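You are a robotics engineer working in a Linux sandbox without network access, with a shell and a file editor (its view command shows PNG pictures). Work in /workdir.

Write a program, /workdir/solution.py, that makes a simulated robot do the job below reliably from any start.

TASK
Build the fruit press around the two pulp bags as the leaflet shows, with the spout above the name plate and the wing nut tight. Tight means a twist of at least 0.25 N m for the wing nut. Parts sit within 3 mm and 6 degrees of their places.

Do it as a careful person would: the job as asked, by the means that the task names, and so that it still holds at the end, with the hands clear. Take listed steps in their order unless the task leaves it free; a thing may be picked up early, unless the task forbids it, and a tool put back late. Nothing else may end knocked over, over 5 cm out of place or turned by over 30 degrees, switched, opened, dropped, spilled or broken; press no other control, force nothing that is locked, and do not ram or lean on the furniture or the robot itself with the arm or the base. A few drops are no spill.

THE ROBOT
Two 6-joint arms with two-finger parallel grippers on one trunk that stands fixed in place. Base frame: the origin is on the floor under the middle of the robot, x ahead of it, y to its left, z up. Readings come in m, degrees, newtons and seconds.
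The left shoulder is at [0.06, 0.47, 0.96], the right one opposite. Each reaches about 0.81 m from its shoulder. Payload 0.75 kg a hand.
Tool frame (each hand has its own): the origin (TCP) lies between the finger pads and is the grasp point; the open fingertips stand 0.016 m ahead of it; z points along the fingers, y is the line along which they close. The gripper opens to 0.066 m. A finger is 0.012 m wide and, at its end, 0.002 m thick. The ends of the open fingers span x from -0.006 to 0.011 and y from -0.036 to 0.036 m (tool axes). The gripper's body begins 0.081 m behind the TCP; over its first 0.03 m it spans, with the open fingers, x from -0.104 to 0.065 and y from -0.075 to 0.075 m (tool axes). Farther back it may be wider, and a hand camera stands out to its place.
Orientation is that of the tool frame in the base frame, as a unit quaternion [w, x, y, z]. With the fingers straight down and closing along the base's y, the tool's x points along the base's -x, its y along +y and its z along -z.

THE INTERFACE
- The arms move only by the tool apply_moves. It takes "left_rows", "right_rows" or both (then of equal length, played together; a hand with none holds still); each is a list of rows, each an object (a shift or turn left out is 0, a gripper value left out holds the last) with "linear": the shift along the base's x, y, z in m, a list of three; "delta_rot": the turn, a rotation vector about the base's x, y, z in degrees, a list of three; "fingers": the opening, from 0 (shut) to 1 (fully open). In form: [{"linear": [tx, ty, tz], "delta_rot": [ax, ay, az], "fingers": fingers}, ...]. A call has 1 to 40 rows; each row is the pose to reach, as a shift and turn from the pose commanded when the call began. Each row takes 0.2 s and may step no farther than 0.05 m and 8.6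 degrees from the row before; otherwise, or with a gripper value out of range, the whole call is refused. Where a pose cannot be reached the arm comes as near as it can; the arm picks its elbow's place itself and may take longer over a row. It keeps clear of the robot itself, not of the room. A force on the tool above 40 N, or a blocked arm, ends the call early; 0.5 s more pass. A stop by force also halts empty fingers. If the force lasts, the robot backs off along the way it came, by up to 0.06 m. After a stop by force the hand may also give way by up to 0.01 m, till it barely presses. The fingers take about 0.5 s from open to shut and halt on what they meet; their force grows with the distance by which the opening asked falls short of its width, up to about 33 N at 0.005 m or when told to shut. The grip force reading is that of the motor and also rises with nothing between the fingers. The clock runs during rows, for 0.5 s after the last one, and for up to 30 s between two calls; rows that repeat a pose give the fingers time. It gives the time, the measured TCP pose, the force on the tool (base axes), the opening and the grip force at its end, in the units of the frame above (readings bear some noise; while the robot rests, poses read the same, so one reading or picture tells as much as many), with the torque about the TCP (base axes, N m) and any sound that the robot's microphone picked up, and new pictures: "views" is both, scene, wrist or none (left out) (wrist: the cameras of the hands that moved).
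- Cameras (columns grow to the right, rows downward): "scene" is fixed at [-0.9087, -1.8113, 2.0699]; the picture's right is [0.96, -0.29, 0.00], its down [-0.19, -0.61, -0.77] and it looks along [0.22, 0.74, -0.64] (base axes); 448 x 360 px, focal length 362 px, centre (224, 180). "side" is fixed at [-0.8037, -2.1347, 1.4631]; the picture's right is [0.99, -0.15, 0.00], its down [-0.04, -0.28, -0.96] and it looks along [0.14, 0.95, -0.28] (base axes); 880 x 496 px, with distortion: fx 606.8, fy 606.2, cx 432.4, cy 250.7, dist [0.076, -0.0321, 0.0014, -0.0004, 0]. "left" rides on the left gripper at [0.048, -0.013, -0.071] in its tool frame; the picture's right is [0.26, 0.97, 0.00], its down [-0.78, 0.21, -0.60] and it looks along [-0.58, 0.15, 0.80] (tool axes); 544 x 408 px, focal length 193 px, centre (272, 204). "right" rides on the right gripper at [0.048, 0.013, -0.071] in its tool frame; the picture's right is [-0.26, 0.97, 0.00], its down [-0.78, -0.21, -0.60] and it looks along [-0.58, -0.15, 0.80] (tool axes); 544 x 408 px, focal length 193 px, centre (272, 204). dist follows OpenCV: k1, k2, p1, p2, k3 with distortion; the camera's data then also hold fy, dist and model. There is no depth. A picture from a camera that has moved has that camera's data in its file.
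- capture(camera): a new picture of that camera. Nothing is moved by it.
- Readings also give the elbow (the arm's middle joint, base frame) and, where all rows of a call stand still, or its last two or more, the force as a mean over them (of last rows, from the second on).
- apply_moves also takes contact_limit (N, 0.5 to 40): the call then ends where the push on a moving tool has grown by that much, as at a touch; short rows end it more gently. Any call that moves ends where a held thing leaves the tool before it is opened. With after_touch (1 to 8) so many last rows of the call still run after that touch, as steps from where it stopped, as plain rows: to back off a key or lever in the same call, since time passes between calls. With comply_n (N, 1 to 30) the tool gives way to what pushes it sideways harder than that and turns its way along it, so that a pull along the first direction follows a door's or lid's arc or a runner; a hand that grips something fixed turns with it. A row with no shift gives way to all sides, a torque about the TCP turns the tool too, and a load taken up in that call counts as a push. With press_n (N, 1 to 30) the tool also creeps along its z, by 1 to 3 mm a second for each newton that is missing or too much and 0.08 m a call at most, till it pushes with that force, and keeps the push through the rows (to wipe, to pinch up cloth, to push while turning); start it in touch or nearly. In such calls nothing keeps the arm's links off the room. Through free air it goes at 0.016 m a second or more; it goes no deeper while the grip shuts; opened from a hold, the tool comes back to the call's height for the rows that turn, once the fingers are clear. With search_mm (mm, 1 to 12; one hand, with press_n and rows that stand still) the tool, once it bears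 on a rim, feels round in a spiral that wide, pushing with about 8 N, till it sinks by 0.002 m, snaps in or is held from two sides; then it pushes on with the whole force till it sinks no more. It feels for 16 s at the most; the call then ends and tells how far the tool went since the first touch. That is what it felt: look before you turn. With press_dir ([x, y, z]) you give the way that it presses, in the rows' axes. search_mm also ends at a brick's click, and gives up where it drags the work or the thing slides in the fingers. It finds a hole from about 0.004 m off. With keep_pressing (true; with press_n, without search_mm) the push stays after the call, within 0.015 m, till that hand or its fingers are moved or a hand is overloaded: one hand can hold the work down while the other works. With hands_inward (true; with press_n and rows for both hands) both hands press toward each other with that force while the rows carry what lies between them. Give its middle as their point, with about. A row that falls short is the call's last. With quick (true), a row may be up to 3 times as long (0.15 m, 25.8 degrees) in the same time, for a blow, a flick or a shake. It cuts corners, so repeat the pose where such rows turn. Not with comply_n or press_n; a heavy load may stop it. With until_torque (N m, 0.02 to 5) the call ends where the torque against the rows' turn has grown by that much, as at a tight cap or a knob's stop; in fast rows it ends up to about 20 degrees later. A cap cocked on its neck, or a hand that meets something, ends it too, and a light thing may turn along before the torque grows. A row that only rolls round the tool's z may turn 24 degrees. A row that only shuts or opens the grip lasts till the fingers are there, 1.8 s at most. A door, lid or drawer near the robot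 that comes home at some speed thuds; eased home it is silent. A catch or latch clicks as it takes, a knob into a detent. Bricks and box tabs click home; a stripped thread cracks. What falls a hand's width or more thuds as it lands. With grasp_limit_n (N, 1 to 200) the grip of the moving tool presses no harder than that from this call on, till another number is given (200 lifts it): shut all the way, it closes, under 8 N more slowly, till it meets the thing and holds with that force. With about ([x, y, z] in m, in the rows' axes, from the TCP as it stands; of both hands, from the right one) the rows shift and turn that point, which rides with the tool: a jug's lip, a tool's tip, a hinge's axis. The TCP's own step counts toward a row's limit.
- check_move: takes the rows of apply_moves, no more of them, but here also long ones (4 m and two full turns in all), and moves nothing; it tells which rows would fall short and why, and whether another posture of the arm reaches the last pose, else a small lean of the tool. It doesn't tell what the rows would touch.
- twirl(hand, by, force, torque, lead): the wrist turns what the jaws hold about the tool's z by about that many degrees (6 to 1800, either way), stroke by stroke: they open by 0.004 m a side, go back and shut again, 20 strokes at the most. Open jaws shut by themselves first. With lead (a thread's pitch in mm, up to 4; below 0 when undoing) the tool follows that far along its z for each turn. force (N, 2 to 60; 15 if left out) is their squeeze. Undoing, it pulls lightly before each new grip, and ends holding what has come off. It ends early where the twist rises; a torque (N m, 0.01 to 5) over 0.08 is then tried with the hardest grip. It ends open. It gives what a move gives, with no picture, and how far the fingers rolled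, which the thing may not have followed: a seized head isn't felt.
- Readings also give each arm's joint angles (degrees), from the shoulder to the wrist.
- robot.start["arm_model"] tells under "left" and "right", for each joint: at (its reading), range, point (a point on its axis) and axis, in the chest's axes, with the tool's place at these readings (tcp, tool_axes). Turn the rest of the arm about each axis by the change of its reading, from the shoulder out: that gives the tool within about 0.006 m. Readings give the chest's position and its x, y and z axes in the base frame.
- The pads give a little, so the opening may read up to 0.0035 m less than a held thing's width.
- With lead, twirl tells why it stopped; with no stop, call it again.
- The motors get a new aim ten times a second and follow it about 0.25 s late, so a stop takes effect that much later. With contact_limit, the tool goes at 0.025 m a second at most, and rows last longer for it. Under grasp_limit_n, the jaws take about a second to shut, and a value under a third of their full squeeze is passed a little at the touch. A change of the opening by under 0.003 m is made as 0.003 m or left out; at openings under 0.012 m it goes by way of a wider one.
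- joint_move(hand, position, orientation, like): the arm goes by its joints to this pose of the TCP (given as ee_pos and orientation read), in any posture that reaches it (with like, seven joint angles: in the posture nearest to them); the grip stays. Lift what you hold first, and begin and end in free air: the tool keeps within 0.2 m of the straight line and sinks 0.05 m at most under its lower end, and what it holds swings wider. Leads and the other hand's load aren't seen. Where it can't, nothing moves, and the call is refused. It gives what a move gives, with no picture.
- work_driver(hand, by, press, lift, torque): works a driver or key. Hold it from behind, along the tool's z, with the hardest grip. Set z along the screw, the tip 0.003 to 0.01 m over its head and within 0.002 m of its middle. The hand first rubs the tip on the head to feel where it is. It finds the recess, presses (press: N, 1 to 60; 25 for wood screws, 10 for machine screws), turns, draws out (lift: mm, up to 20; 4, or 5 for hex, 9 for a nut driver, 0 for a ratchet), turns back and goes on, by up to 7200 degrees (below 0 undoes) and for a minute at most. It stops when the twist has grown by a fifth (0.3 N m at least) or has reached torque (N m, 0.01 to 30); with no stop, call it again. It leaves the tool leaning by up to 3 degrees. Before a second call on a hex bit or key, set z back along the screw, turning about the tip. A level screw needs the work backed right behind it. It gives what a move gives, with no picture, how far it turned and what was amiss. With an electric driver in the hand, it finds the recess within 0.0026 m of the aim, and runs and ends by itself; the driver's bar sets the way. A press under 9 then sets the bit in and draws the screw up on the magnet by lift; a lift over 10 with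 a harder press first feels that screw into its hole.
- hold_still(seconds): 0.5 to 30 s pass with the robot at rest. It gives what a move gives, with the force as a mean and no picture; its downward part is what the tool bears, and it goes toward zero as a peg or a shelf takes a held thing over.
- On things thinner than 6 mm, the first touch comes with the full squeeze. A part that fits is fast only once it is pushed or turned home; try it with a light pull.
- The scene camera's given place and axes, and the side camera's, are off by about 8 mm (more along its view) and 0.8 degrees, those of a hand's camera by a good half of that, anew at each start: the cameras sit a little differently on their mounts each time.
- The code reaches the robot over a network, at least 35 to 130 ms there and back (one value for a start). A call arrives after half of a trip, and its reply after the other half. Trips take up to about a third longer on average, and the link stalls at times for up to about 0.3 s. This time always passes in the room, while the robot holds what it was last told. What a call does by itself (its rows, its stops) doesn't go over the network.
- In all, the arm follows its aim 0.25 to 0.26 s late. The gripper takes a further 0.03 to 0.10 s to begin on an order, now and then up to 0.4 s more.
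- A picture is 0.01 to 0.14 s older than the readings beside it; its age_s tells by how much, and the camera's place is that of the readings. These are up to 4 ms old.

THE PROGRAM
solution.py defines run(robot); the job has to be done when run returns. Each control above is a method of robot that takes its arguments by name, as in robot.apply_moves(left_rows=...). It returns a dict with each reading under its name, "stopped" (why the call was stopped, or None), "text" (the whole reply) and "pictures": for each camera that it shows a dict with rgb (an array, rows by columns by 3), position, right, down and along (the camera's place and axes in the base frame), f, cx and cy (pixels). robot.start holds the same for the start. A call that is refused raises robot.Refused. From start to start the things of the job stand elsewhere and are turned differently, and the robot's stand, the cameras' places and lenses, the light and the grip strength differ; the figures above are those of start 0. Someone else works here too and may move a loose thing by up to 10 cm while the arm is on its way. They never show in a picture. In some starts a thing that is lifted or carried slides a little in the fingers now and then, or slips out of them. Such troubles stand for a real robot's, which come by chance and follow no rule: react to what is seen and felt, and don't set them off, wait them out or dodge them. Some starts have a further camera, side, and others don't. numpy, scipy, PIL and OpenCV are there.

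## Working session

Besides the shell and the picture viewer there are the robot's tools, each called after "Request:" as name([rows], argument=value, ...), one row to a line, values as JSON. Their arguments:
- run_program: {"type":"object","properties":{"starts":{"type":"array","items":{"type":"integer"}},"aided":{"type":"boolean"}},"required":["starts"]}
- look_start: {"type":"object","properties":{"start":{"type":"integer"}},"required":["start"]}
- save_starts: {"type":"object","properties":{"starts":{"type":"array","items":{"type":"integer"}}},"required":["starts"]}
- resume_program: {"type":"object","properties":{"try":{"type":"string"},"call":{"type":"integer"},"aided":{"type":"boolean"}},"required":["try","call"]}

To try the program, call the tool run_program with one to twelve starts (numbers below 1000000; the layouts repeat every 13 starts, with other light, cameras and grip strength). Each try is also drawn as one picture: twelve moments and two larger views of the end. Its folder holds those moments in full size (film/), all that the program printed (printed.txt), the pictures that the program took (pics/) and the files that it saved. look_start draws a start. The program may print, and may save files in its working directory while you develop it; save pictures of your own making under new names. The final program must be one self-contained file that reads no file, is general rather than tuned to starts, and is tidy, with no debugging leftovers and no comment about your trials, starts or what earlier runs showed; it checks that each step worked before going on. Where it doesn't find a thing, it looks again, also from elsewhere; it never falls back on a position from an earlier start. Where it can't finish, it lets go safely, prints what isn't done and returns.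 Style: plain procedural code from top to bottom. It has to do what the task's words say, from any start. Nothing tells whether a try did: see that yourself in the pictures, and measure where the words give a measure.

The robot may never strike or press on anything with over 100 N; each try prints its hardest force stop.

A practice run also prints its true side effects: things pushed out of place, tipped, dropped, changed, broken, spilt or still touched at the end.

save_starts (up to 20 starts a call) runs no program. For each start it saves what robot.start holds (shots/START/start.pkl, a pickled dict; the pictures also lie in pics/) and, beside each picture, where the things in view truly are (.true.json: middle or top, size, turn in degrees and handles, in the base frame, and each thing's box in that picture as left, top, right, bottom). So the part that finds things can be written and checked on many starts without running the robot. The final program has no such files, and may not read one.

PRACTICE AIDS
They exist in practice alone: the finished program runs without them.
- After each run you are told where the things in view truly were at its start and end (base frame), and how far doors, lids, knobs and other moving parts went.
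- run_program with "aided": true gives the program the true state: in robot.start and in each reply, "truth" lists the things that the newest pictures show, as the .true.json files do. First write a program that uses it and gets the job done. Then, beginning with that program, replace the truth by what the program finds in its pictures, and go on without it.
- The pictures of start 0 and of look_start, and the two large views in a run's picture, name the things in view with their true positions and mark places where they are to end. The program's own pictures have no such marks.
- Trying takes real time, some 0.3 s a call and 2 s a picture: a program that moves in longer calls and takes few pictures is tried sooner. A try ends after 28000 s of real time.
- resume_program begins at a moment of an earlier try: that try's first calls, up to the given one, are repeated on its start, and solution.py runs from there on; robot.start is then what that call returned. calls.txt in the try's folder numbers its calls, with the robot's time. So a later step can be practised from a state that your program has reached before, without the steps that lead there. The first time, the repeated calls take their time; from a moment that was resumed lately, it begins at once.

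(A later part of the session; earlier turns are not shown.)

```bash
cd /workdir; ls; ls dev; wc -l src/*.py; df -h /workdir | tail -1; cat dev/mk.sh; cat dev/sm.sh; cat dev/nt.sh
```

```text
__pycache__
dev
pics
runs
shots
solution.py
src
start0
ba0.py
c1.pkl
c1.py
c2.py
c3.pkl
c3.py
c4.pkl
c4.py
c5.py
cov.py
d1.py
dry.py
dry.sh
dry2.py
e1.py
e2.py
e3.py
e4.py
e5.py
e6.py
f1.py
f2.py
g1.py
g2.pkl
g2.py
g3.py
g4.py
geo.py
hooks.py
k1.py
k2.py
k3.py
k4.py
k5.pkl
k5.py
lay.py
lg.py
lib0.py
m_base.py
m_pan.py
m_rest.py
mk.sh
mont.py
n1.py
n2.py
n3.py
nt.sh
off.py
p1.py
p2.py
p3.py
pan_cams.pkl
q1.py
q2.py
q3.py
q4.py
r1.py
r2.py
r3.py
r4.py
r5.py
r6.py
r7.py
r8.py
r9.py
s1.py
s10.py
s2.py
s3.py
s4.py
s5.py
s6.py
s7.py
s8.py
s9.py
sm.sh
sub.py
sv.py
t1.py
t2.pkl
t2.py
t3.py
tr.py
vis.py
w1.py
w2.py
w3.py
x1.py
x2.py
zoom.py
  100 src/a_geo.py
  193 src/b_arm.py
  117 src/c_see.py
   83 src/d_parts.py
  254 src/e_vision.py
  158 src/f_calib.py
   74 src/g_plan.py
  182 src/h_find.py
  204 src/i_hand.py
  209 src/j_build.py
   34 src/z_run.py
 1608 total
/dev/vda        252G  5.3G   76G   7% /
#!/bin/bash
# mk.sh script [run call|name]: builds a development solution.py
cd /workdir; cat src/*.py dev/hooks.py > solution.py
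[ -n "$2" ] && python - $2 $3 >> solution.py <<'P'
import sys,pickle,base64
r,c=sys.argv[1:]
b=pickle.load(open(f'runs/{r}/log.pkl','rb'))[0][int(c)] if c.isdigit() else open(f'runs/{r}/ck_{c}.pkl','rb').read()
print('BLOB =',repr(base64.b64encode(b).decode()))
P
cat dev/$1.py >> solution.py; python -m py_compile solution.py
#!/bin/bash
# sm.sh RUNNUMBER: the troubles of all starts of a run
for d in /workdir/runs/$1_start*; do echo "== $(basename $d)"; sed 's/  */ /g; s/stopped in row [0-9]* (\([a-z]*\) hand): //; s/; the commanded.*//; s/(the readings.*//' $d/notes.txt | awk '/STEP/{s=$4":"$5} /MISHAP|TEXT|Error/{print s, $0}' | cut -c1-110; done
#!/bin/bash
# nt.sh run pattern : filtered notes
sed 's/  */ /g; s/\[ /[/g; s/\. / /g' /workdir/runs/$1/notes.txt | grep -E "$2" | cut -c1-${3:-130}
```

```bash
cd /workdir; cat src/a_geo.py src/b_arm.py src/c_see.py src/d_parts.py
```

```text
"""Builds the fruit press. Lengths are in mm, angles in degrees, poses are 4 x 4 matrices."""
import cv2
import numpy as np
from scipy.optimize import least_squares
from scipy.spatial import ConvexHull
from scipy.spatial.transform import Rotation

TABLE = 750.0
HANDS = ("left", "right")
STATE = {}


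class Mishap(Exception):
    """Something did not go as meant; the step can be tried again."""


# ---------------------------------------------------------------- geometry

def turn(vector):
    return cv2.Rodrigues(np.radians(np.asarray(vector, float)))[0]


def rz(angle):
    return turn([0, 0, angle])


def ry(angle):
    return turn([0, angle, 0])


def frame(place=(0, 0, 0), axes=np.eye(3)):
    pose = np.eye(4)
    pose[:3, :3], pose[:3, 3] = axes, place
    return pose


def inv(pose):
    return frame(-pose[:3, :3].T @ pose[:3, 3], pose[:3, :3].T)


def apply(pose, points):
    return np.asarray(points) @ pose[:3, :3].T + pose[:3, 3]


def shifted(pose, shift):
    return frame(pose[:3, 3] + shift, pose[:3, :3])


def raised(pose, height):
    return shifted(pose, [0, 0, height])


def turned(pose, count=24):
    """A pose with its turns about its own z."""
    return [pose @ frame(axes=rz(360 * k / count)) for k in range(count)]


def nudge(pose, step):
    return frame(pose[:3, 3] + step[:3], turn(step[3:]) @ pose[:3, :3])


def gap(pose, other):
    """The shift and turn that lead from other to pose."""
    spin = Rotation.from_matrix(pose[:3, :3] @ other[:3, :3].T).as_rotvec(degrees=True)
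    return np.r_[pose[:3, 3] - other[:3, 3], spin]


def size(vector):
    return float(np.linalg.norm(vector))


def apart(pose, other):
    """Distance as seen from above."""
    return size(pose[:2, 3] - other[:2, 3])


def bearing(vector):
    return float(np.degrees(np.arctan2(vector[1], vector[0])))


def yaw(pose):
    return bearing(pose[:3, 0])


def tilt(pose):
    return float(np.degrees(np.arccos(np.clip(pose[2, 2], -1, 1))))


def wrap(angle, period=360):
    return (angle + period / 2) % period - period / 2


def spread(pose, sigmas, about=None):
    """Covariance of a pose that may shift along and turn about the axes of the frame about."""
    about = frame(pose[:3, 3]) if about is None else about
    axes, lever = about[:3, :3].T, pose[:3, 3] - about[:3, 3]
    modes = np.block([[axes, np.zeros((3, 3))], [np.radians(np.cross(axes, lever)), axes]])
    return modes.T @ np.diag(np.square(sigmas)) @ modes


# ---------------------------------------------------------------- arms

SIDE = {"left": -1, "right": 1}
SHOULDER = {"left": np.array([60, 470, 960.0]), "right": np.array([60, -470, 960.0])}
UPPER_ARM, ELBOW_BEND, FOREARM, WRIST = 305.86, 11.227, 300.0, 199.7
LOWEST = np.array([-120, -60, 27, -150, 10, -170])
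HIGHEST = np.array([120, 66, 160, 150, 120, 170])
FRICTION = np.array([0.3, 0.7, 0.45, 0.1, 0.1, 0.3])    # how far each joint trails its command
SAG = np.array([0, 0.15, 0.17, 0.8, 0.6, 0])            # degrees for each N m of weight
DOWN = np.diag([-1.0, 1, -1])
OPEN = 66.0


def links(hand, q):
    """The tool's pose, and a point and the axis of each joint."""
    side = SIDE[hand]
    waist = rz(side * q[0])
    fore = waist @ ry(q[1] + q[2])
    rolled = fore @ rz(side * q[3])
    axes = rolled @ ry(q[4]) @ rz(side * q[5])
    shoulder = SHOULDER[hand]
    elbow = shoulder + UPPER_ARM * (waist @ ry(q[1] + ELBOW_BEND))[:, 2]
    wrist = elbow + FOREARM * fore[:, 2]
    return (frame(wrist + WRIST * axes[:, 2], axes), [shoulder, shoulder, elbow, wrist, wrist, wrist],
            [side * waist[:, 2], waist[:, 1], waist[:, 1], side * fore[:, 2], rolled[:, 1], side * axes[:, 2]])


def solve(hand, pose):
    """Joint angles for a pose; the arm is stretched where the pose is too far."""
    side = SIDE[hand]
    wrist = pose[:3, 3] - WRIST * pose[:3, 2] - SHOULDER[hand]
    bend = np.arccos(np.clip((wrist @ wrist - UPPER_ARM ** 2 - FOREARM ** 2) / (2 * UPPER_ARM * FOREARM), -1, 1))
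    upper = np.arctan2(size(wrist[:2]), wrist[2]) - np.arctan2(FOREARM * np.sin(bend), UPPER_ARM + FOREARM * np.cos(bend))
    rest = (rz(bearing(wrist)) @ ry(np.degrees(upper + bend))).T @ pose[:3, :3]
    return np.array([side * bearing(wrist), np.degrees(upper) - ELBOW_BEND, np.degrees(bend) + ELBOW_BEND,
                     side * bearing(rest[:, 2]), tilt(rest), side * bearing([-rest[2, 0], rest[2, 1]])])


def sag(hand, q):
    """How far the arm's own weight pulls each joint off its command."""
    tool, points, axes = links(hand, q)
    shoulder, elbow, wrist = points[1:4]
    masses = [(0.79, shoulder + 0.68 * (elbow - shoulder), 2), (0.73, elbow + 0.62 * (wrist - elbow), 3),
              (0.72, wrist + 92 * tool[:3, 2] - 10 * tool[:3, 0], 6)]
    return SAG * [sum(np.cross(centre - points[j], [0, 0, -0.00981 * mass]) @ axes[j]
                      for mass, centre, borne_by in masses if j < borne_by) for j in range(6)]


def errors(hand, values=None):
    """The calibration of an arm: six joint offsets, the shift and turn of its camera, the shift of its shoulder."""
    start = 15 * HANDS.index(hand)
    return (STATE["values"] if values is None else values)[start:start + 15]


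def true_pose(hand, angles, values=None):
    known = errors(hand, values)
    return shifted(links(hand, angles + known[:6])[0], known[12:])


def motor_angles(hand, pose):
    known = errors(hand)
    return solve(hand, shifted(pose, -known[12:])) - known[:6]


def leeway(hand, pose):
    """How far inside their working ranges the joints are at a pose."""
    q = motor_angles(hand, pose)
    return min((q - LOWEST).min(), (HIGHEST - q).min())


def tool_pose(hand):
    """Where the tool truly is."""
    return true_pose(hand, STATE[hand]["angles"])


def aim(hand):
    """Where the tool was last sent."""
    return true_pose(hand, STATE[hand]["aim"])


def heading(hand, place):
    return bearing(np.asarray(place)[:2] - SHOULDER[hand][:2])


def leaning(toward, lean, roll=0):
    """Tool axes with the fingers pointing lean degrees off the vertical, toward a bearing."""
    return rz(toward) @ ry(-lean) @ DOWN @ rz(roll)


def take_readings(reply):
    STATE["reply"] = reply
    for hand in HANDS:
        axes = Rotation.from_quat(np.roll(reply[hand + "_orientation"], -1)).as_matrix()
        STATE[hand]["angles"] = solve(hand, frame(1000 * np.array(reply[hand + "_ee_pos"]), axes))
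        STATE[hand]["opening"] = 1000 * reply[hand + "_opening"]


def correct_command(hand, gain):
    """Brings the notion of the commanded pose into line with where the free arm rests."""
    arm = STATE[hand]
    miss = gap(links(hand, arm["angles"])[0], links(hand, arm["aim"])[0])
    if size(miss[:3]) > 8 or size(miss[3:]) > 2.5:
        gain = 1
    arm["command"] = nudge(arm["command"], gain * miss)


def send(hand, path, opening=None, gain=0.0, **options):
    """Plays a list of motor angles, one for each row. False if the torque asked for ended it."""
    arm = STATE[hand]
    while path:
        piece, path = path[:22], path[22:]
        poses = [links(hand, q - sag(hand, q))[0] for q in piece]
        steps = [gap(pose, arm["command"]) for pose in poses]
        count = int(max(size(steps[0][:3]) / 40, size(steps[0][3:]) / 7)) + 1
        steps = [steps[0] * k / count for k in range(1, count)] + steps
        rows = [{"linear": (step[:3] / 1000).tolist(), "delta_rot": step[3:].tolist()} for step in steps]
        if opening is not None:
            rows[0]["fingers"] = float(np.clip(opening / OPEN, 0, 1))
        take_readings(STATE["robot"].apply_moves(**{hand + "_rows": rows}, **options))
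        arm["command"], arm["aim"] = poses[-1], piece[-1]
        if STATE["reply"]["stopped"]:
            arm["aim"] = arm["angles"]
            arm["command"] = links(hand, arm["angles"] - sag(hand, arm["angles"]) / 2)[0]
            if "until_torque" in options:
                return False
            raise Mishap(STATE["reply"]["stopped"])
    if gain:
        correct_command(hand, gain)
    return True


def route(hand, start, goal, pace):
    """Motor angles along a straight line, eased at both ends; pace is the longest step."""
    first, last = motor_angles(hand, start), motor_angles(hand, goal)
    swing = np.abs(last - first)
    spin = swing[5] + 0.5 * (swing[0] + swing[3] + swing[4])
    count = max(1, int(np.ceil(1.3 * max(size(goal[:3, 3] - start[:3, 3]) / pace, spin / 7))))
    while True:
        shares = np.linspace(0, 1, count + 1)
        shares -= 0.3 * np.sin(2 * np.pi * shares) / (2 * np.pi)
        poses = [frame(start[:3, 3] + share * (goal[:3, 3] - start[:3, 3]),
                       true_pose(hand, first + share * (last - first))[:3, :3]) for share in shares]
        if max(size(gap(a, b)[3:]) for a, b in zip(poses, poses[1:])) < 7:
            return [motor_angles(hand, pose) for pose in poses]
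        count += 1 + count // 6


def move(hand, *goals, pace=30.0, opening=None, free=True, **options):
    """Moves the tool through poses, leading each joint by its friction. free says that it ends touching nothing."""
    path, start = [STATE[hand]["aim"]], aim(hand)
    for goal in goals:
        if leeway(hand, goal) < min(-5, leeway(hand, start) - 1):
            raise Mishap("a place is out of reach")
        path += route(hand, start, goal, pace)[1:]
        start = goal
    rows, lead = [path[0]], np.zeros(6)
    for before, q in zip(path, path[1:]):
        lead = np.clip(lead + 4 * (q - before), -1, 1)
        rows.append(q + lead * FRICTION)
    return send(hand, rows + [rows[-1], rows[-1], path[-1]], opening, 0.5 * free, **options)


def shake(hand, goal, gain=0.0):
    """Shakes the joints free of their friction."""
    q = motor_angles(hand, goal)
    send(hand, [q + (-1) ** k * (2.4 - 0.2 * k) * FRICTION * [1, 1, -1, 1, 1, 1] for k in range(13)], gain=gain)


def settle(hand, goal, within=0.7):
    """Brings the free tool to rest near a goal."""
    if size(gap(goal, aim(hand))) > 4:
        move(hand, goal, pace=10)
    for gain in (0.9, 0.6, 0.6, 0.6):
        shake(hand, goal, gain)
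        if size(gap(tool_pose(hand), goal)[:3] * [1, 1, 0.7]) < within:
            break


def sink(hand, goal):
    """Brings the tool the last bit to a goal at which it may touch something."""
    move(hand, goal, pace=5, free=False)
    shake(hand, goal)
    miss = gap(goal, tool_pose(hand))[:3]
    if size(miss) > 1.5:
        shake(hand, shifted(goal, miss.clip(-3, 3)))


def fingers(hand, opening, **options):
    """Opens or shuts the jaws and gives the opening that they reach."""
    send(hand, [STATE[hand]["aim"]] * 6, opening, **options)
    return STATE[hand]["opening"]


# ---------------------------------------------------------------- shapes

# An edge is a row of point, direction, side and kind. On its side it is brighter, warmer or yellower, as its kind says.
ANY, BRIGHT, WARM, GOLDEN = range(4)
CHANNELS = np.float32([[0.6, 0.3, 0.1], [1, -0.2, -0.8], [0, 1.6, -1.5]])


def line(a, b, side=(0, 0, 0), kind=ANY, step=3.0):
    a, b = np.array(a, float), np.array(b, float)
    count = max(2, int(size(b - a) / step))
    shares = (np.arange(count)[:, None] + 0.7) / (count + 0.4)
    return np.c_[a + shares * (b - a), np.tile(np.r_[(b - a) / size(b - a), side, kind], (count, 1))]


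def circle(radius, z, outward=0, kind=ANY, count=48, notch=0):
    angles = np.radians(notch + (360 - 2 * notch) * (np.arange(count) + 0.5) / count)
    c, s, o = np.cos(angles), np.sin(angles), np.zeros(count)
    return np.c_[radius * c, radius * s, o + z, -s, c, o, outward * c, outward * s, o, o + kind]


def bore(top):
    """The edge of a chamfered hole for the spindle."""
    return circle(6.5, top - 1.2, 1, BRIGHT, 24)


def oblong(x0, x1, y0, y1, z, outward=0, kind=ANY):
    return np.vstack([line((x0, y0, z), (x1, y0, z), (0, -outward, 0), kind),
                      line((x0, y1, z), (x1, y1, z), (0, outward, 0), kind),
                      line((x0, y0, z), (x0, y1, z), (-outward, 0, 0), kind),
                      line((x1, y0, z), (x1, y1, z), (outward, 0, 0), kind)])


def placed(edges, pose):
    axes = pose[:3, :3].T
    return np.c_[apply(pose, edges[:, :3]), edges[:, 3:6] @ axes, edges[:, 6:9] @ axes, edges[:, 9]]


def dots(radius, z, count=8):
    return circle(radius, z, count=count)[:, :3]


def box(x0, x1, y0, y1, z0, z1, bevel=0.0):
    """Corners of a box."""
    corners = np.array([(x, y, z) for x in (x0, x1) for y in (y0, y1) for z in (z0, z1)], float)
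    inward = bevel * np.sign(corners.mean(0) - corners)
    return np.unique(np.vstack([corners + inward * (1 - axis) for axis in np.eye(3)]), axis=0)


def drum(radius, z0, z1, bevel=0.0, count=36):
    """Corners of an upright cylinder."""
    rims = {(radius - bevel, z0), (radius, z0 + bevel), (radius, z1 - bevel), (radius - bevel, z1)}
    return np.vstack([dots(r, z, count) for r, z in sorted(rims)])


def ring(inner, outer, z0, z1, count=16):
    """Corners of the convex pieces of a ring."""
    rims = np.array([dots(r, z, count) for r in (inner / np.cos(np.pi / count), outer) for z in (z0, z1)])
    return [np.vstack([rims[:, k - 1], rims[:, k]]) for k in range(count)]


def faces(corners):
    return np.unique(ConvexHull(corners).equations.round(4), axis=0)


def cloud(pieces):
    """Points some 5 mm apart on the surface of convex pieces."""
    weights = np.random.default_rng(0).dirichlet([0.4] * 3, 500)
    points = np.vstack([(weights[:4000 // len(c)] @ c[ConvexHull(c).simplices]).reshape(-1, 3) for c in pieces])
    return points[np.unique(points // 5 @ [1, 1e3, 1e6], return_index=True)[1]]


def silhouette(corners, eye, kind):
    """The edges that bound a convex body as seen from the eye."""
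    rays = corners - eye
    rays /= np.linalg.norm(rays, axis=1)[:, None]
    ahead = rays.max(0) + rays.min(0)
    across = np.linalg.svd(ahead[None])[2][1:]
    flat = rays @ across.T / np.maximum(rays @ ahead / size(ahead), 0.02)[:, None]
    order = cv2.convexHull(flat.astype(np.float32), returnPoints=False)[:, 0]
    following = np.roll(order, -1)
    ends = np.r_[0, np.cumsum(np.linalg.norm(rays[following] - rays[order], axis=1))]
    count = int(np.clip(ends[-1] * 60, 24, 110))
    position = np.interp((np.arange(count) + 0.5) / count * ends[-1], ends, np.arange(len(ends)))
    a, b = corners[order[position.astype(int)]], corners[following[position.astype(int)]]
    points = a + (position % 1)[:, None] * (b - a)
    inward = np.cross(b - a, points - eye)
    inward *= np.sign((inward * (corners.mean(0) - points)).sum(1))[:, None]
    along, inward = [v / np.linalg.norm(v, axis=1)[:, None] for v in (b - a, inward)]
    return np.c_[points, along, inward, np.full(count, kind)]


def hidden(points, eye, bodies):
    """Which points lie behind the bodies, a list of parts with their poses."""
    covered = np.zeros(len(points), bool)
    for part, pose in bodies:
        local, local_eye = apply(inv(pose), points), apply(inv(pose), eye)
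        for planes in part["solids"]:
            a, b = local @ planes[:, :3].T + planes[:, 3] + 0.3, planes[:, :3] @ local_eye + planes[:, 3] + 0.3
            crossing = a / np.where(np.abs(a - b) < 1e-9, 1e-9, a - b)
            enter = np.where(a > 0, np.where(b > 0, 2, crossing), 0).max(1)
            leave = np.where((a <= 0) & (b > 0), crossing, 1).min(1)
            covered |= enter < leave
    return covered


def middle(part, pose):
    return apply(pose, (part["corners"].min(0) + part["corners"].max(0)) / 2)


def shape(name, edges=(), lumps=(), solids=(), spots=(), turns=0):
    """A part: its fixed edges, convex lumps whose outlines show, further solids that hide things,
    spots with their tints, and how many turns about z look nearly alike (0 if it is round)."""
    pieces = [corners for corners, _ in lumps] + list(solids)
    return {"name": name, "edges": np.vstack([np.zeros((0, 10)), *edges]), "lumps": lumps, "spots": spots, "turns": turns,
            "solids": [faces(corners) for corners in pieces], "corners": np.vstack(pieces), "cloud": cloud(pieces)}


# ---------------------------------------------------------------- the parts

# Tints are log red/green, log green/blue and log brightness against the table, then the width of each.
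RED = (1.0, 0.1, -0.75, 0.4, 0.2, 0.9)
DARK_RED = (1.3, 0.14, -1.6, 0.5, 0.2, 1.0)
IRON = (0.0, -0.02, -0.8, 0.07, 0.08, 0.45)
STEEL = (0.02, 0.0, 0.0, 0.08, 0.08, 0.8)
YELLOW = (0.2, 0.6, -0.2, 0.2, 0.45, 0.9)
PULP = (0.09, 0.37, 0.1, 0.1, 0.28, 0.6)
BEECH = (0.22, 0.34, -0.1, 0.12, 0.18, 0.7)
OAK = (0.31, 0.36, -0.4, 0.13, 0.17, 0.6)
WALNUT = (0.3, 0.24, -0.77, 0.13, 0.13, 0.55)
BRASS = (0.24, 1.03, -0.55, 0.18, 0.5, 1.0)
SHADE = (0.0, 0.0, -1.2, 0.15, 0.15, 0.8)

DECK, SPINDLE_TOP = 32.0, 202.0             # heights on the base
FLOOR, SLOT_FLOOR, SLOT_RADIUS = 16.0, 4.0, 48.6    # measures of the pan

SPINDLE = np.vstack([drum(5.6, 48, 197, count=16), dots(4, SPINDLE_TOP, 16)])
BASE = shape("base", turns=2, lumps=[(box(-80, 80, -80, 80, 12, DECK, 2.5), ANY), (SPINDLE, ANY)],
             edges=[oblong(-8, 8, -8, 8, 48)], solids=[box(-8, 8, -8, 8, DECK, 48)],
             spots=[(np.vstack([dots(95, DECK, 4), dots(68, DECK)]), IRON)])
NAME_PLATE = line((80.2, -44, 21.5), (80.2, 44, 21.5), step=5)[:, :3]

SLOT_EDGES = np.vstack([oblong(43.6, 54.65, -15.55, 15.55, FLOOR, 1, BRIGHT), line((58, -15.5, FLOOR), (58, 15.5, FLOOR), (-1, 0, 0), BRIGHT)])
PAN = shape(
    "pan", turns=8,
    edges=[placed(SLOT_EDGES, frame(axes=rz(45 * k))) for k in range(8)]
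    + [oblong(-8.5, 8.5, -8.5, 8.5, FLOOR, 1, BRIGHT), circle(75, 21, -1, ANY, 90, 8), circle(72.45, 21, 1, BRIGHT, 90, 8),
       circle(75, 0, -1, WARM, 60, 10), oblong(-2.5, 2.5, 9.6, 39.7, 25.6), oblong(-2.5, 2.5, -39.7, -9.6, 25.6),
       line((76, 10.6, 12), (98, 10.6, 12), (0, -1, 0), WARM, 0.8), line((76, -10.6, 12), (98, -10.6, 12), (0, 1, 0), WARM, 0.8)],
    solids=[drum(75, 0, 4), drum(57, 0, FLOOR, count=16), box(-2.5, 2.5, 9.6, 39.7, 0, 25.6), box(-2.5, 2.5, -39.7, -9.6, 0, 25.6)]
    + ring(72, 75, 0, 19.8),
    spots=[(dots(30, FLOOR), RED), (dots(66, 18), DARK_RED)])


def pillow():
    directions = np.vstack([dots(np.cos(a), np.sin(a), 24) for a in np.radians(np.arange(-82.5, 90, 15))])
    return directions / np.linalg.norm(directions, 3.7, axis=1)[:, None] * [29.5, 14.7, 27.3] + [0, 0, 27.5]


BAG = shape("pulp bag", turns=2, lumps=[(pillow(), GOLDEN)],
            spots=[(np.array([(x, y, z) for x in (-19, -7, 7, 19) for y, z in ((-8, 47), (8, 47), (0, 12.0))]), PULP)])

STAVE = shape("stave", turns=2, lumps=[(box(-15, 15, -5, 5, 0, 85, 0.8), GOLDEN)], edges=[oblong(-14.6, 14.6, -4.6, 4.6, 84.7)],
              spots=[(np.array([(x, 0, z) for x in (-10, 0, 10) for z in (10, 30, 50, 70, 82)]), BEECH)])

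RACK_SLOTS = [frame([x, y, 6]) for y in (-28, 28) for x in (-78, -26, 26, 78)]
RACK = shape("rack", turns=2, lumps=[(box(-102, 102, -40, 40, 0, 26), ANY)])
FULL_RACK = shape("rack of staves", turns=2, lumps=RACK["lumps"] + [(apply(slot, STAVE["corners"]), GOLDEN) for slot in RACK_SLOTS],
                  spots=[(np.array([apply(slot, [x, 0, 85]) for slot in RACK_SLOTS for x in (-8, 8)]), BEECH)])

HOOP = shape("hoop", edges=[circle(60.1, 16, count=72), circle(45.5, 16, count=60), circle(60, 0, count=60)],
             solids=ring(45.5, 60.3, 13.5, 16) + ring(57, 60.3, 0, 16), spots=[(dots(53, 16), STEEL)])

PLATE = shape("pressing plate", lumps=[(drum(42, 0, 12, 0.8), WARM)], solids=[drum(16.8, 0, 30)],
              edges=[bore(30), circle(16.8, 29.8, count=36)], spots=[(dots(33, 12), OAK), (dots(12, 30, 4), OAK)])

SPACER = shape("spacer", lumps=[(drum(24, 0, 18, 0.8), ANY)], edges=[bore(18), circle(23.6, 17.6, count=36)],
               spots=[(dots(17, 18), WALNUT)])

WASHER = shape("washer", solids=[drum(19, 0, 8, 0.5)], edges=[bore(8), circle(18.9, 7.7, count=30)],
               spots=[(dots(12, 8), STEEL), (dots(2.5, 8, 5), SHADE)])

WING = np.array([(x, y, z) for x, z in ((11, 4), (28, 11), (28, 27), (21, 29), (11, 19.5)) for y in (-2.6, 2.6)])
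NUT = shape("wing nut", turns=2, lumps=[(drum(12, 0, 20, 0.6), WARM), (WING, WARM), (WING * [-1, 1, 1], WARM)], edges=[bore(20)],
            spots=[(np.vstack([dots(10, 20, 4), [(x, 0, 29) for x in (-25, -19, 19, 25)]]), BRASS)])

# The gripper in the tool frame: the middle between the fingertips, the pieces of a finger, and the body.
TIP = np.array([3.5, 0, 16])
FINGER = [np.array([(x, depth, z) for x, z, depths in rims for depth in depths], float) for rims in (
    [(8.7, 16, (0, 1.8)), (-1.1, 16, (0, 1.8)), (19, -36, (5.15, 25)), (-19.7, -36, (5.15, 25))],
    [(19, -36, (5, 27)), (25, -42, (6, 28)), (27, -49, (7, 28)), (25, -55, (7, 28)), (19, -58, (8, 28)),
     (-25, -58, (8, 28)), (-25, -51, (7, 28)), (-20, -36, (5, 27))],
    [(x, z, (8, 28)) for x in (-22, 19) for z in (-58, -81)])]
GRIPPER = [box(-17, 22, -75, 75, -108, -81), box(40, 66, -24, 24, -92, -66), box(22, 66, -24, 24, -125, -85),
           box(-104, -17, -28, 28, -145, -103), box(-35, 35, -35, 35, -235, -105)]


def jaws(opening):
    """The convex pieces of both fingers, the tips first."""
    return [(corners + [0, opening / 2, 0]) * [1, side, 1] for corners in FINGER for side in (-1, 1)]
```

```bash
cd /workdir; cat src/e_vision.py src/f_calib.py
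```

```text
# ---------------------------------------------------------------- seeing

def mount(hand, values=None):
    """The camera's pose in the tool frame."""
    side = SIDE[hand]
    right, along = np.array([-side * 0.25624, 0.96661, 0]), np.array([-0.57684, -side * 0.15292, 0.80241])
    return nudge(frame([48, 13 * side, -71], np.c_[right, np.cross(along, right), along]), errors(hand, values)[6:12])


def project(view, points):
    local = apply(inv(view["camera"]), points)
    return view["centre"] + view["focal"] * local[..., :2] / np.maximum(local[..., 2:], 1)


def outline(view, corners):
    return cv2.convexHull(project(view, corners).clip(-9999, 9999).round().astype(np.int32))


def orient(view):
    """Sets a view's poses and the mask of its fingers by the present calibration."""
    view["tool"] = true_pose(view["hand"], view["angles"])
    view["camera"] = view["tool"] @ mount(view["hand"])
    mask = np.zeros(view["image"].shape[:2], np.uint8)
    for corners in jaws(view["opening"]):
        cv2.fillConvexPoly(mask, outline(view, apply(view["tool"], corners)), 1)
    mask[[0, -1]] = mask[:, [0, -1]] = 1
    view["blind"] = cv2.dilate(mask, np.ones((7, 7))) > 0
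    return view


def make_view(hand, picture, angles, opening):
    image = np.asarray(picture["rgb"], np.float32)
    view = orient({"hand": hand, "angles": angles, "opening": opening, "image": image, "focal": picture["f"],
                   "centre": np.array([picture["cx"], picture["cy"]]) - 0.5, "maps": {}})
    logs = np.log(cv2.GaussianBlur(image, (0, 0), 1) + 8)
    tints = np.dstack([logs[..., 0] - logs[..., 1], logs[..., 1] - logs[..., 2], logs.mean(2)])
    upper = tints[:200][~view["blind"][:200]]
    cast = STATE[hand].setdefault("cast", np.median(upper[:, :2], 0))
    grey = upper[np.argsort(np.abs(upper[:, :2] - cast).sum(1))[:len(upper) // 3], 2]
    view["tints"] = tints - np.float32([*cast, np.percentile(grey, 60)])
    return view


def look(hand):
    take_readings(STATE["robot"].apply_moves(**{hand + "_rows": [{"linear": [0, 0, 0]}]}, views="wrist"))
    return make_view(hand, STATE["reply"]["pictures"][hand], STATE[hand]["angles"], STATE[hand]["opening"])


def cells(view, pixels):
    """Rows and columns of pixels; those outside the picture fall on its blind border."""
    height, width = view["blind"].shape
    return (pixels[..., 1].clip(0, height - 1) + 0.5).astype(int), (pixels[..., 0].clip(0, width - 1) + 0.5).astype(int)


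def seen_edges(view, part, pose, bodies=()):
    """The edges of a part that show in a view, with their pixels and normals."""
    eye = view["camera"][:3, 3]
    edges = np.vstack([part["edges"]] + [silhouette(c, apply(inv(pose), eye), kind) for c, kind in part["lumps"]])
    world = placed(edges, pose)
    pixels = project(view, world[:, :3])
    along, side = [project(view, world[:, :3] + 0.1 * world[:, k:k + 3]) - pixels for k in (3, 6)]
    normals = np.c_[along[:, 1], -along[:, 0]] / (np.linalg.norm(along, axis=1)[:, None] + 1e-12)
    normals *= np.where((normals * side).sum(1) < 0, -1, 1)[:, None]
    shown = ~view["blind"][cells(view, pixels)]
    world[:len(part["edges"]), :3] += 1.5 * pose[:3, 2]     # edges at the foot of a chamfer still show
    shown[shown] = ~hidden(world[shown, :3], eye, [(part, pose), *bodies])
    return edges[shown], pixels[shown], normals[shown]


def nearest_edges(view, pixels, normals, kinds, reach):
    """How far along each normal the picture has a fitting edge, and how clear that edge is."""
    steps = np.arange(-reach - 1, reach + 1.01, 0.5)
    profile = 0
    for aside in (-1, 0, 1):
        at = (pixels + aside * normals[:, ::-1] * [-1, 1])[:, None] + steps[:, None] * normals[:, None]
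        profile += cv2.remap(view["image"], at.astype(np.float32), None, cv2.INTER_CUBIC, None, cv2.BORDER_REPLICATE) / 3
    slope = profile[:, 3:-1] - profile[:, 1:-3] + 0.5 * (profile[:, 4:] - profile[:, :-4])
    slope /= profile.mean((1, 2))[:, None, None] + 30
    rows = np.arange(len(pixels))
    strength = np.dstack([np.sqrt((slope ** 2).mean(2)), slope @ CHANNELS.T])[rows, :, kinds.astype(int)]
    before, here, after, steps = strength[:, :-2], strength[:, 1:-1], strength[:, 2:], steps[3:-3]
    peaks = (here > before) & (here >= after) & (here > 0.04)
    best = (peaks * np.sqrt(np.abs(here)) * np.exp(-(steps / reach) ** 2)).argmax(1)
    before, here, after, found = before[rows, best], here[rows, best], after[rows, best], peaks[rows, best]
    offsets = steps[best] + 0.25 * (before - after) / np.minimum(before - 2 * here + after, -1e-9)
    return np.where(found, offsets, 0), np.where(found, np.clip(here / 0.15, 0, 1), 0)


def tint_map(view, tint):
    """How well each pixel matches a tint, from 0 to 1."""
    if tint not in view["maps"]:
        mean, width = np.float32(tint).reshape(2, 3)
        view["maps"][tint] = 1 / (1 + (((view["tints"] - mean) / width) ** 2).sum(2) ** 2)
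    return view["maps"][tint]


def shown_spots(view, part, pose, bodies):
    """The spots of a part that nothing hides. Those of a convex part may lie within it."""
    hiding = [(part, pose)] * (len(part["solids"]) > 1) + list(bodies)
    return [(points[~hidden(apply(pose, points), view["camera"][:3, 3], hiding)], tint) for points, tint in part["spots"]]


def tint_match(view, part, pose, bodies=()):
    """The share of a part's visible spots that have their tint."""
    matches = []
    for points, tint in shown_spots(view, part, pose, bodies):
        at = cells(view, project(view, apply(pose, points)))
        matches += list(tint_map(view, tint)[at][~view["blind"][at]])
    return (sum(matches) + 0.25) / (len(matches) + 0.5)


def refine(view, part, pose, guess, doubt, bodies=(), reaches=(5, 3, 2, 1.5)):
    """Draws a pose onto the picture's edges. Gives the pose, its merit from 0 to 1, and its information matrix."""
    prior, camera = np.linalg.inv(doubt), view["camera"]
    for reach in reaches:
        edges, pixels, normals = seen_edges(view, part, pose, bodies)
        if len(edges) < 8:
            return {"pose": pose, "merit": 0.0, "sharpness": 0.0, "information": 0 * prior}
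        offsets, clarity = nearest_edges(view, pixels, normals, edges[:, 9], reach)
        for _ in range(3):
            points = apply(pose, edges[:, :3])
            misses = ((project(view, points) - pixels) * normals).sum(1) - offsets
            local = apply(inv(camera), points)
            pull = np.c_[normals, -(normals * local[:, :2]).sum(1) / local[:, 2]] * view["focal"] / local[:, 2:]
            pull = pull @ camera[:3, :3].T
            rows = np.c_[pull, np.radians(np.cross(points - pose[:3, 3], pull))]
            weights = clarity / (1 + (4 * misses / reach) ** 2)
            information = rows.T @ (rows * weights[:, None])
            pose = nudge(pose, -np.linalg.solve(information + prior, rows.T @ (weights * misses) + prior @ gap(pose, guess)))
    sharpness = (clarity * np.exp(-misses ** 2 / (0.75 + (0.4 * view["focal"] / local[:, 2]) ** 2))).sum() / (len(edges) + 10)
    merit = sharpness * np.sqrt(tint_match(view, part, pose, bodies))
    return {"pose": pose, "merit": merit, "sharpness": sharpness, "information": information}


def best_of(fits, measure="merit"):
    return max(fits, key=lambda found: found[measure])


def edge_maps(view, blur):
    """Nearness to an edge of each of twelve directions and three kinds, for each pixel."""
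    maps = view["maps"]
    if "slopes" not in maps:
        smooth = cv2.GaussianBlur(view["image"], (0, 0), 0.8)
        scale = 0.48 * (cv2.GaussianBlur(smooth.mean(2), (0, 0), 3)[..., None] + 30)
        dx, dy = cv2.Sobel(smooth, -1, 1, 0) / scale, cv2.Sobel(smooth, -1, 0, 1) / scale
        xx, xy, yy, kx, ky = (dx * dx).mean(2), (dx * dy).mean(2), (dy * dy).mean(2), dx @ CHANNELS.T, dy @ CHANNELS.T
        maps["slopes"] = []
        for c, s in np.float32([(np.cos(a), np.sin(a)) for a in np.arange(12) * np.pi / 6]):
            power = np.abs(c * c * xx + 2 * c * s * xy + s * s * yy)
            kinds = np.dstack([np.sqrt(power) - np.sqrt(np.abs(xx + yy - power)), c * kx + s * ky - np.abs(c * ky - s * kx)])
            maps["slopes"].append((255 * kinds.clip(0, 1)).astype(np.uint8))
    if blur not in maps:
        maps[blur] = np.array([cv2.GaussianBlur(cv2.dilate(m, np.ones((blur, blur))), (0, 0), blur / 2) for m in maps["slopes"]])
        maps[blur][:, view["blind"]] = 70
    return maps[blur]


def tint_scores(view, spots, places, axes):
    """For many poses at once, how well the spots match their tints."""
    scores = [np.zeros((len(places), 1))]
    for points, tint in spots:
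        at = cells(view, project(view, places[:, None] + points @ axes.transpose(0, 2, 1)))
        scores.append(np.where(view["blind"][at], 0.3, tint_map(view, tint)[at]))
    return np.hstack(scores).mean(1)


def fit(view, part, guess, doubt, bodies=(), count=2500):
    """The best pose of a part near a guess whose covariance is doubt."""
    edges, _, normals = seen_edges(view, part, guess, bodies)
    if len(edges) < 8:
        return refine(view, part, guess, guess, doubt, bodies)
    chosen = np.linspace(0, len(edges) - 1, min(len(edges), 100)).astype(int)
    points, kinds = edges[chosen, :3], edges[chosen, 9].astype(int)
    directions = np.round(np.arctan2(normals[chosen, 1], normals[chosen, 0]) * 6 / np.pi).astype(int) % 12
    spots = shown_spots(view, part, guess, bodies)
    random, root = np.random.default_rng(0), np.linalg.cholesky(doubt)
    draws = random.normal(size=(count, 6)) * np.linspace(0.1, 1.4, count)[:, None] ** 0.5
    for blur, scatter in ((7, 0.3), (7, 0.15), (3, 0.08), (3, 0)):
        steps = draws @ root.T
        places = guess[:3, 3] + steps[:, :3]
        axes = Rotation.from_rotvec(steps[:, 3:], degrees=True).as_matrix() @ guess[:3, :3]
        rows, columns = cells(view, project(view, places[:, None] + points @ axes.transpose(0, 2, 1)))
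        scores = edge_maps(view, blur)[directions, rows, columns, kinds].mean(1) / 255
        scores += 0.3 * tint_scores(view, spots, places, axes) - 0.002 * (draws ** 2).sum(1)
        draws = draws[np.argsort(-scores)]
        if scatter:
            draws = np.repeat(draws[:30], 25, 0) + scatter * random.normal(size=(750, 6))
    starts = [nudge(guess, root @ draws[0]), nudge(guess, root @ draws[8]), guess]
    return best_of(refine(view, part, start, guess, doubt, bodies) for start in starts)


def track(view, part, pose, bodies, about, tight, loose):
    """Fits a part that is expected at a pose; it counts as farther off only where that fits clearly better.
    Gives how surely it is seen, where 1 is enough to tell it from other things, and its pose."""
    near, far = [fit(view, part, pose, spread(pose, sigmas, about), bodies) for sigmas in (tight, loose)]
    found = far if far["merit"] > 1.2 * near["merit"] + 0.02 else near
    return max(found["merit"], 0.65 * found["sharpness"]) / part["merit"], found["pose"]


def sweep(view, part, rest, keep=5):
    """Likely poses of a part anywhere in a view. rest gives its height and the way it lies."""
    random = np.random.default_rng(0)
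    count = 120000 if part["turns"] else 50000
    pixels = random.uniform(size=(count, 2)) * view["blind"].shape[::-1]
    rays = np.c_[(pixels - view["centre"]) / view["focal"], np.ones(count)] @ view["camera"][:3, :3].T
    rays = rays[~view["blind"][cells(view, pixels)] & (rays[:, 2] < -0.4 * np.linalg.norm(rays, axis=1))]
    eye, centre = view["camera"][:3, 3], part["spots"][0][0].mean(0)
    centres = eye + rays * ((apply(rest, centre)[2] - eye[2]) / rays[:, 2:])
    centres = centres[(centres[:, 0] > 170) & (centres[:, 0] < 830) & (np.abs(centres[:, 1]) < 800)]
    if len(centres) == 0:
        return []
    spins = random.uniform(0, 360 * bool(part["turns"]), (len(centres), 1)) * [0, 0, 1]
    axes = Rotation.from_rotvec(spins, degrees=True).as_matrix() @ rest[:3, :3]
    places = centres - axes @ centre
    scores = tint_scores(view, part["spots"], places, axes)
    best = np.argsort(-scores)[:max(1500, min(30000, int((scores > 0.5).sum())))]
    centres, places, axes, scores = centres[best], places[best], axes[best].transpose(0, 2, 1), scores[best]
    above = apply(inv(rest), [0, 0, 1e4])
    edges = np.vstack([part["edges"]] + [silhouette(corners, above, kind) for corners, kind in part["lumps"]])
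    edges = edges[~hidden(edges[:, :3], above, [(part, frame())])]
    edges = edges[np.linspace(0, len(edges) - 1, 48).astype(int)]
    points = places[:, None] + edges[:, :3] @ axes
    pixels = project(view, points)
    along = project(view, points + edges[:, 3:6] @ axes) - pixels
    directions = np.round(np.arctan2(along[..., 0], -along[..., 1]) * 6 / np.pi).astype(int) % 12
    scores *= edge_maps(view, 3)[(directions, *cells(view, pixels), ANY)].mean(1)
    poses = []
    while len(poses) < keep and scores.max() > 20:
        k = scores.argmax()
        poses.append(frame(places[k], axes[k].T))
        scores[np.linalg.norm(centres - centres[k], axis=1) < max(20, 0.5 * np.ptp(part["corners"][:, 1]))] = 0
    return poses


def best_turn(view, part, found, doubt, bodies):
    """Of the turns of a fit that look nearly alike, the one that fits best."""
    if part["turns"] <= 2 or found["merit"] < 0.15:
        return found
    return best_of((refine(view, part, pose, pose, doubt, bodies) for pose in turned(found["pose"], part["turns"])), "sharpness")


def detect(view, part, rest, keep=4, bodies=(), level=0.4):
    """Fits of a part anywhere in a view, the best first. level is the doubt about its tilt against the camera."""
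    found = []
    for pose in sweep(view, part, rest, keep):
        centre = apply(pose, part["spots"][0][0].mean(0))
        doubt = spread(pose, [5, 5, 0.5, level, level, 7 if part["turns"] else 0.1], frame(centre))
        ray = np.r_[centre - view["camera"][:3, 3], 0, 0, 0]
        doubt += np.outer(ray, ray) * (0.015 * level) ** 2
        best = fit(view, part, pose, doubt, bodies, 1200)
        found.append(best_turn(view, part, best, doubt, bodies))
    return sorted(found, key=lambda f: -f["merit"])


# ---------------------------------------------------------------- calibration

ERROR_SIZES = np.tile([2, 1.5, 1.5, 5, 1.5, 3, 5, 5, 5, 0.3, 0.3, 0.3, 5, 5, 1], 2)
OVERHEAD = TABLE + 260      # the tool clears everything at this height
LOOKOUTS = {"left": [(500, 150), (430, 330), (620, 300), (450, -50), (640, 100), (330, 130), (550, 480), (230, 330),
                     (270, 500)],
            "right": [(530, -90), (430, -230), (430, -430), (580, -300), (580, -520), (310, -330), (400, 30), (400, -600),
                      (270, -130), (680, -150), (250, -590), (240, -350)]}
STANCES = [(25, 15, 60), (15, -15, 125), (35, 0, 75), (25, -20, 0), (15, 15, -65), (30, 10, -125), (35, -15, -70), (10, 0, 0)]


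def vantage(hand, place, distance, lean=0, bank=0, roll=0, lowest=OVERHEAD):
    """A pose within reach from which the camera sees a place clear of the fingers."""
    axes = rz(heading(hand, place)) @ turn([bank, 0, 0]) @ leaning(0, lean, roll)
    pose = frame(place - axes @ (mount(hand)[:3, 3] + distance * np.array([-0.1, 0, 1])), axes)
    pose[2, 3] = max(pose[2, 3], lowest)
    for _ in range(60):
        if leeway(hand, pose) > 2:
            break
        outward = 8 * np.sign(motor_angles(hand, pose)[2] - 60)
        pose = shifted(pose, rz(heading(hand, place))[:, 0] * outward)
    return pose


def view_from_above(hand, place):
    """Looks at a place on the table from clear above."""
    lean = np.interp(size(place[:2] - SHOULDER[hand][:2]), [220, 280, 480, 725], [-25, 0, 0, 35])
    rise(hand)
    move(hand, vantage(hand, np.r_[place[:2], TABLE], 330 / np.cos(np.radians(lean)), lean), opening=OPEN)
    return look(hand)


def within_reach(hand, pose):
    """A pose drawn in toward the shoulder and tilted as far as the arm's joints demand."""
    while motor_angles(hand, pose)[2] < LOWEST[2]:
        pose = shifted(pose, -3 * rz(heading(hand, apply(pose, [0, 0, -WRIST])))[:, 0])
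    return true_pose(hand, motor_angles(hand, pose).clip(LOWEST, HIGHEST))


def rise(hand, height=OVERHEAD):
    if aim(hand)[2, 3] < height - 10:
        move(hand, within_reach(hand, raised(aim(hand), height - aim(hand)[2, 3])), pace=20)


def park(hand):
    rise(hand)
    move(hand, frame([380, SHOULDER[hand][1], OVERHEAD + 20], DOWN), opening=OPEN)


def use(hand):
    """Parks the other arm."""
    if STATE["busy"] != hand:
        park(STATE["busy"])
    STATE["busy"] = hand


def mark_pose(index, values=None):
    x, y, angle = (STATE["values"] if values is None else values)[30 + 3 * index:33 + 3 * index]
    return frame([x, y, TABLE], rz(angle))


def adjust(values, sightings):
    """The calibration and the places of the landmarks that best explain the sightings."""
    def misfits(values):
        mounts = {hand: mount(hand, values) for hand in HANDS}
        rows = [values[:30] / ERROR_SIZES]
        for hand, angles, index, pose, weight in sightings:
            from_tool = frame() if index is None else inv(true_pose(hand, angles, values)) @ mark_pose(index, values)
            rows.append(weight @ gap(inv(mounts[hand]) @ from_tool, pose))
        return np.concatenate(rows)
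    return least_squares(misfits, values, loss="soft_l1", f_scale=2, ftol=1e-4, max_nfev=25)


def record(view, found, index, values, twist=0):
    """Adds a sighting of a landmark, or with no index of the fingers, to the calibration, unless it is at odds with it."""
    to_camera = np.kron(np.eye(2), view["camera"][:3, :3].T)
    depth = 0.01 * np.r_[found["pose"][:3, 3] - view["camera"][:3, 3], 0, 0, 0]
    doubt = np.linalg.inv(found["information"] + 1e-4 * np.eye(6)) + np.diag([0.2] * 3 + [0.02] * 3) + np.outer(depth, depth)
    weight = np.linalg.cholesky(np.linalg.inv(to_camera @ doubt @ to_camera.T)).T
    pose = inv(view["camera"]) @ found["pose"] @ frame(axes=rz(twist))
    sightings = STATE["sightings"] + [(view["hand"], view["angles"], index, pose, weight)]
    result = adjust(values, sightings)
    if result.cost > STATE["misfit"] + 18:
        return False
    STATE.update(sightings=sightings, values=result.x, misfit=result.cost)
    return True


def record_landmark(view, part, found, period):
    """A landmark that is not where it was counts as a new one."""
    values, pose = STATE["values"], found["pose"]
    options = [((len(values) - 30) // 3, np.r_[values, pose[:2, 3], yaw(pose)])]
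    if part["name"] in STATE["marks"]:
        options.insert(0, (STATE["marks"][part["name"]], values))
    for index, start in options:
        if record(view, found, index, start, period * round((yaw(mark_pose(index, start)) - yaw(pose)) / period)):
            STATE["marks"][part["name"]] = index
            return True
    return False


def sight_fingers(views):
    """Ties the camera to the fingertips, which stand out in the median of many views."""
    last = views[-1]
    picture = {"rgb": np.median([view["image"] for view in views], 0), "f": last["focal"],
               "cx": last["centre"][0] + 0.5, "cy": last["centre"][1] + 0.5}
    view = make_view(last["hand"], picture, last["angles"], last["opening"])
    view["blind"][1:-1, 1:-1] = False
    pieces = jaws(np.median([view["opening"] for view in views]))
    tips = shape("fingers", lumps=[(corners, ANY) for corners in pieces[:2]], solids=[c + [0, 0, 5] for c in pieces[2:]])
    record(view, fit(view, tips, view["tool"], spread(view["tool"], [2, 2, 3, 0.3, 0.3, 0.3])), None, STATE["values"])


def sight_landmarks(view):
    """Uses the base and the pan in a view for the calibration. True if one of them served."""
    served = False
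    for part, period in ((BASE, 90), (PAN, 45)):
        level = 1 if any(sighting[0] == view["hand"] for sighting in STATE["sightings"]) else 3.5
        for found in detect(view, part, frame([0, 0, TABLE]), 2, level=level)[:1]:
            if found["merit"] > 0.45 and in_sight(view, part, found["pose"]) > 0.6 and record_landmark(view, part, found, period):
                served = True
                orient(view)
    view["maps"].clear()
    return served


def in_sight(view, part, pose):
    """The share of a part that is in the picture and not behind the fingers."""
    points = np.vstack([spots for spots, _ in part["spots"]])
    return 1 - view["blind"][cells(view, project(view, apply(pose, points)))].mean()


def calibrate(hand):
    """Finds the errors of an arm's readings from views of the base and the pan. Gives these views."""
    use(hand)
    views = []
    for place in LOOKOUTS[hand]:
        view = view_from_above(hand, np.array(place))
        if sight_landmarks(view):
            views.append(view)
            break
    if not views:
        raise Mishap("neither the base nor the pan is to be seen")
    for count, (lean, bank, roll) in enumerate(STANCES * 2):
        if count >= len(STANCES) and len(views) >= len(STANCES):
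            break
        places = [mark_pose(index)[:3, 3] for index in STATE["marks"].values()]
        place = min(places, key=lambda p: size(p - SHOULDER[hand]))
        move(hand, vantage(hand, place + [0, 0, 30], 320, lean, bank, roll + 15 * (count // len(STANCES))))
        view = look(hand)
        if sight_landmarks(view):
            views.append(view)
    if len(views) < 6:
        raise Mishap(f"the {hand} arm could not be calibrated")
    sight_fingers(views)
    return views
```

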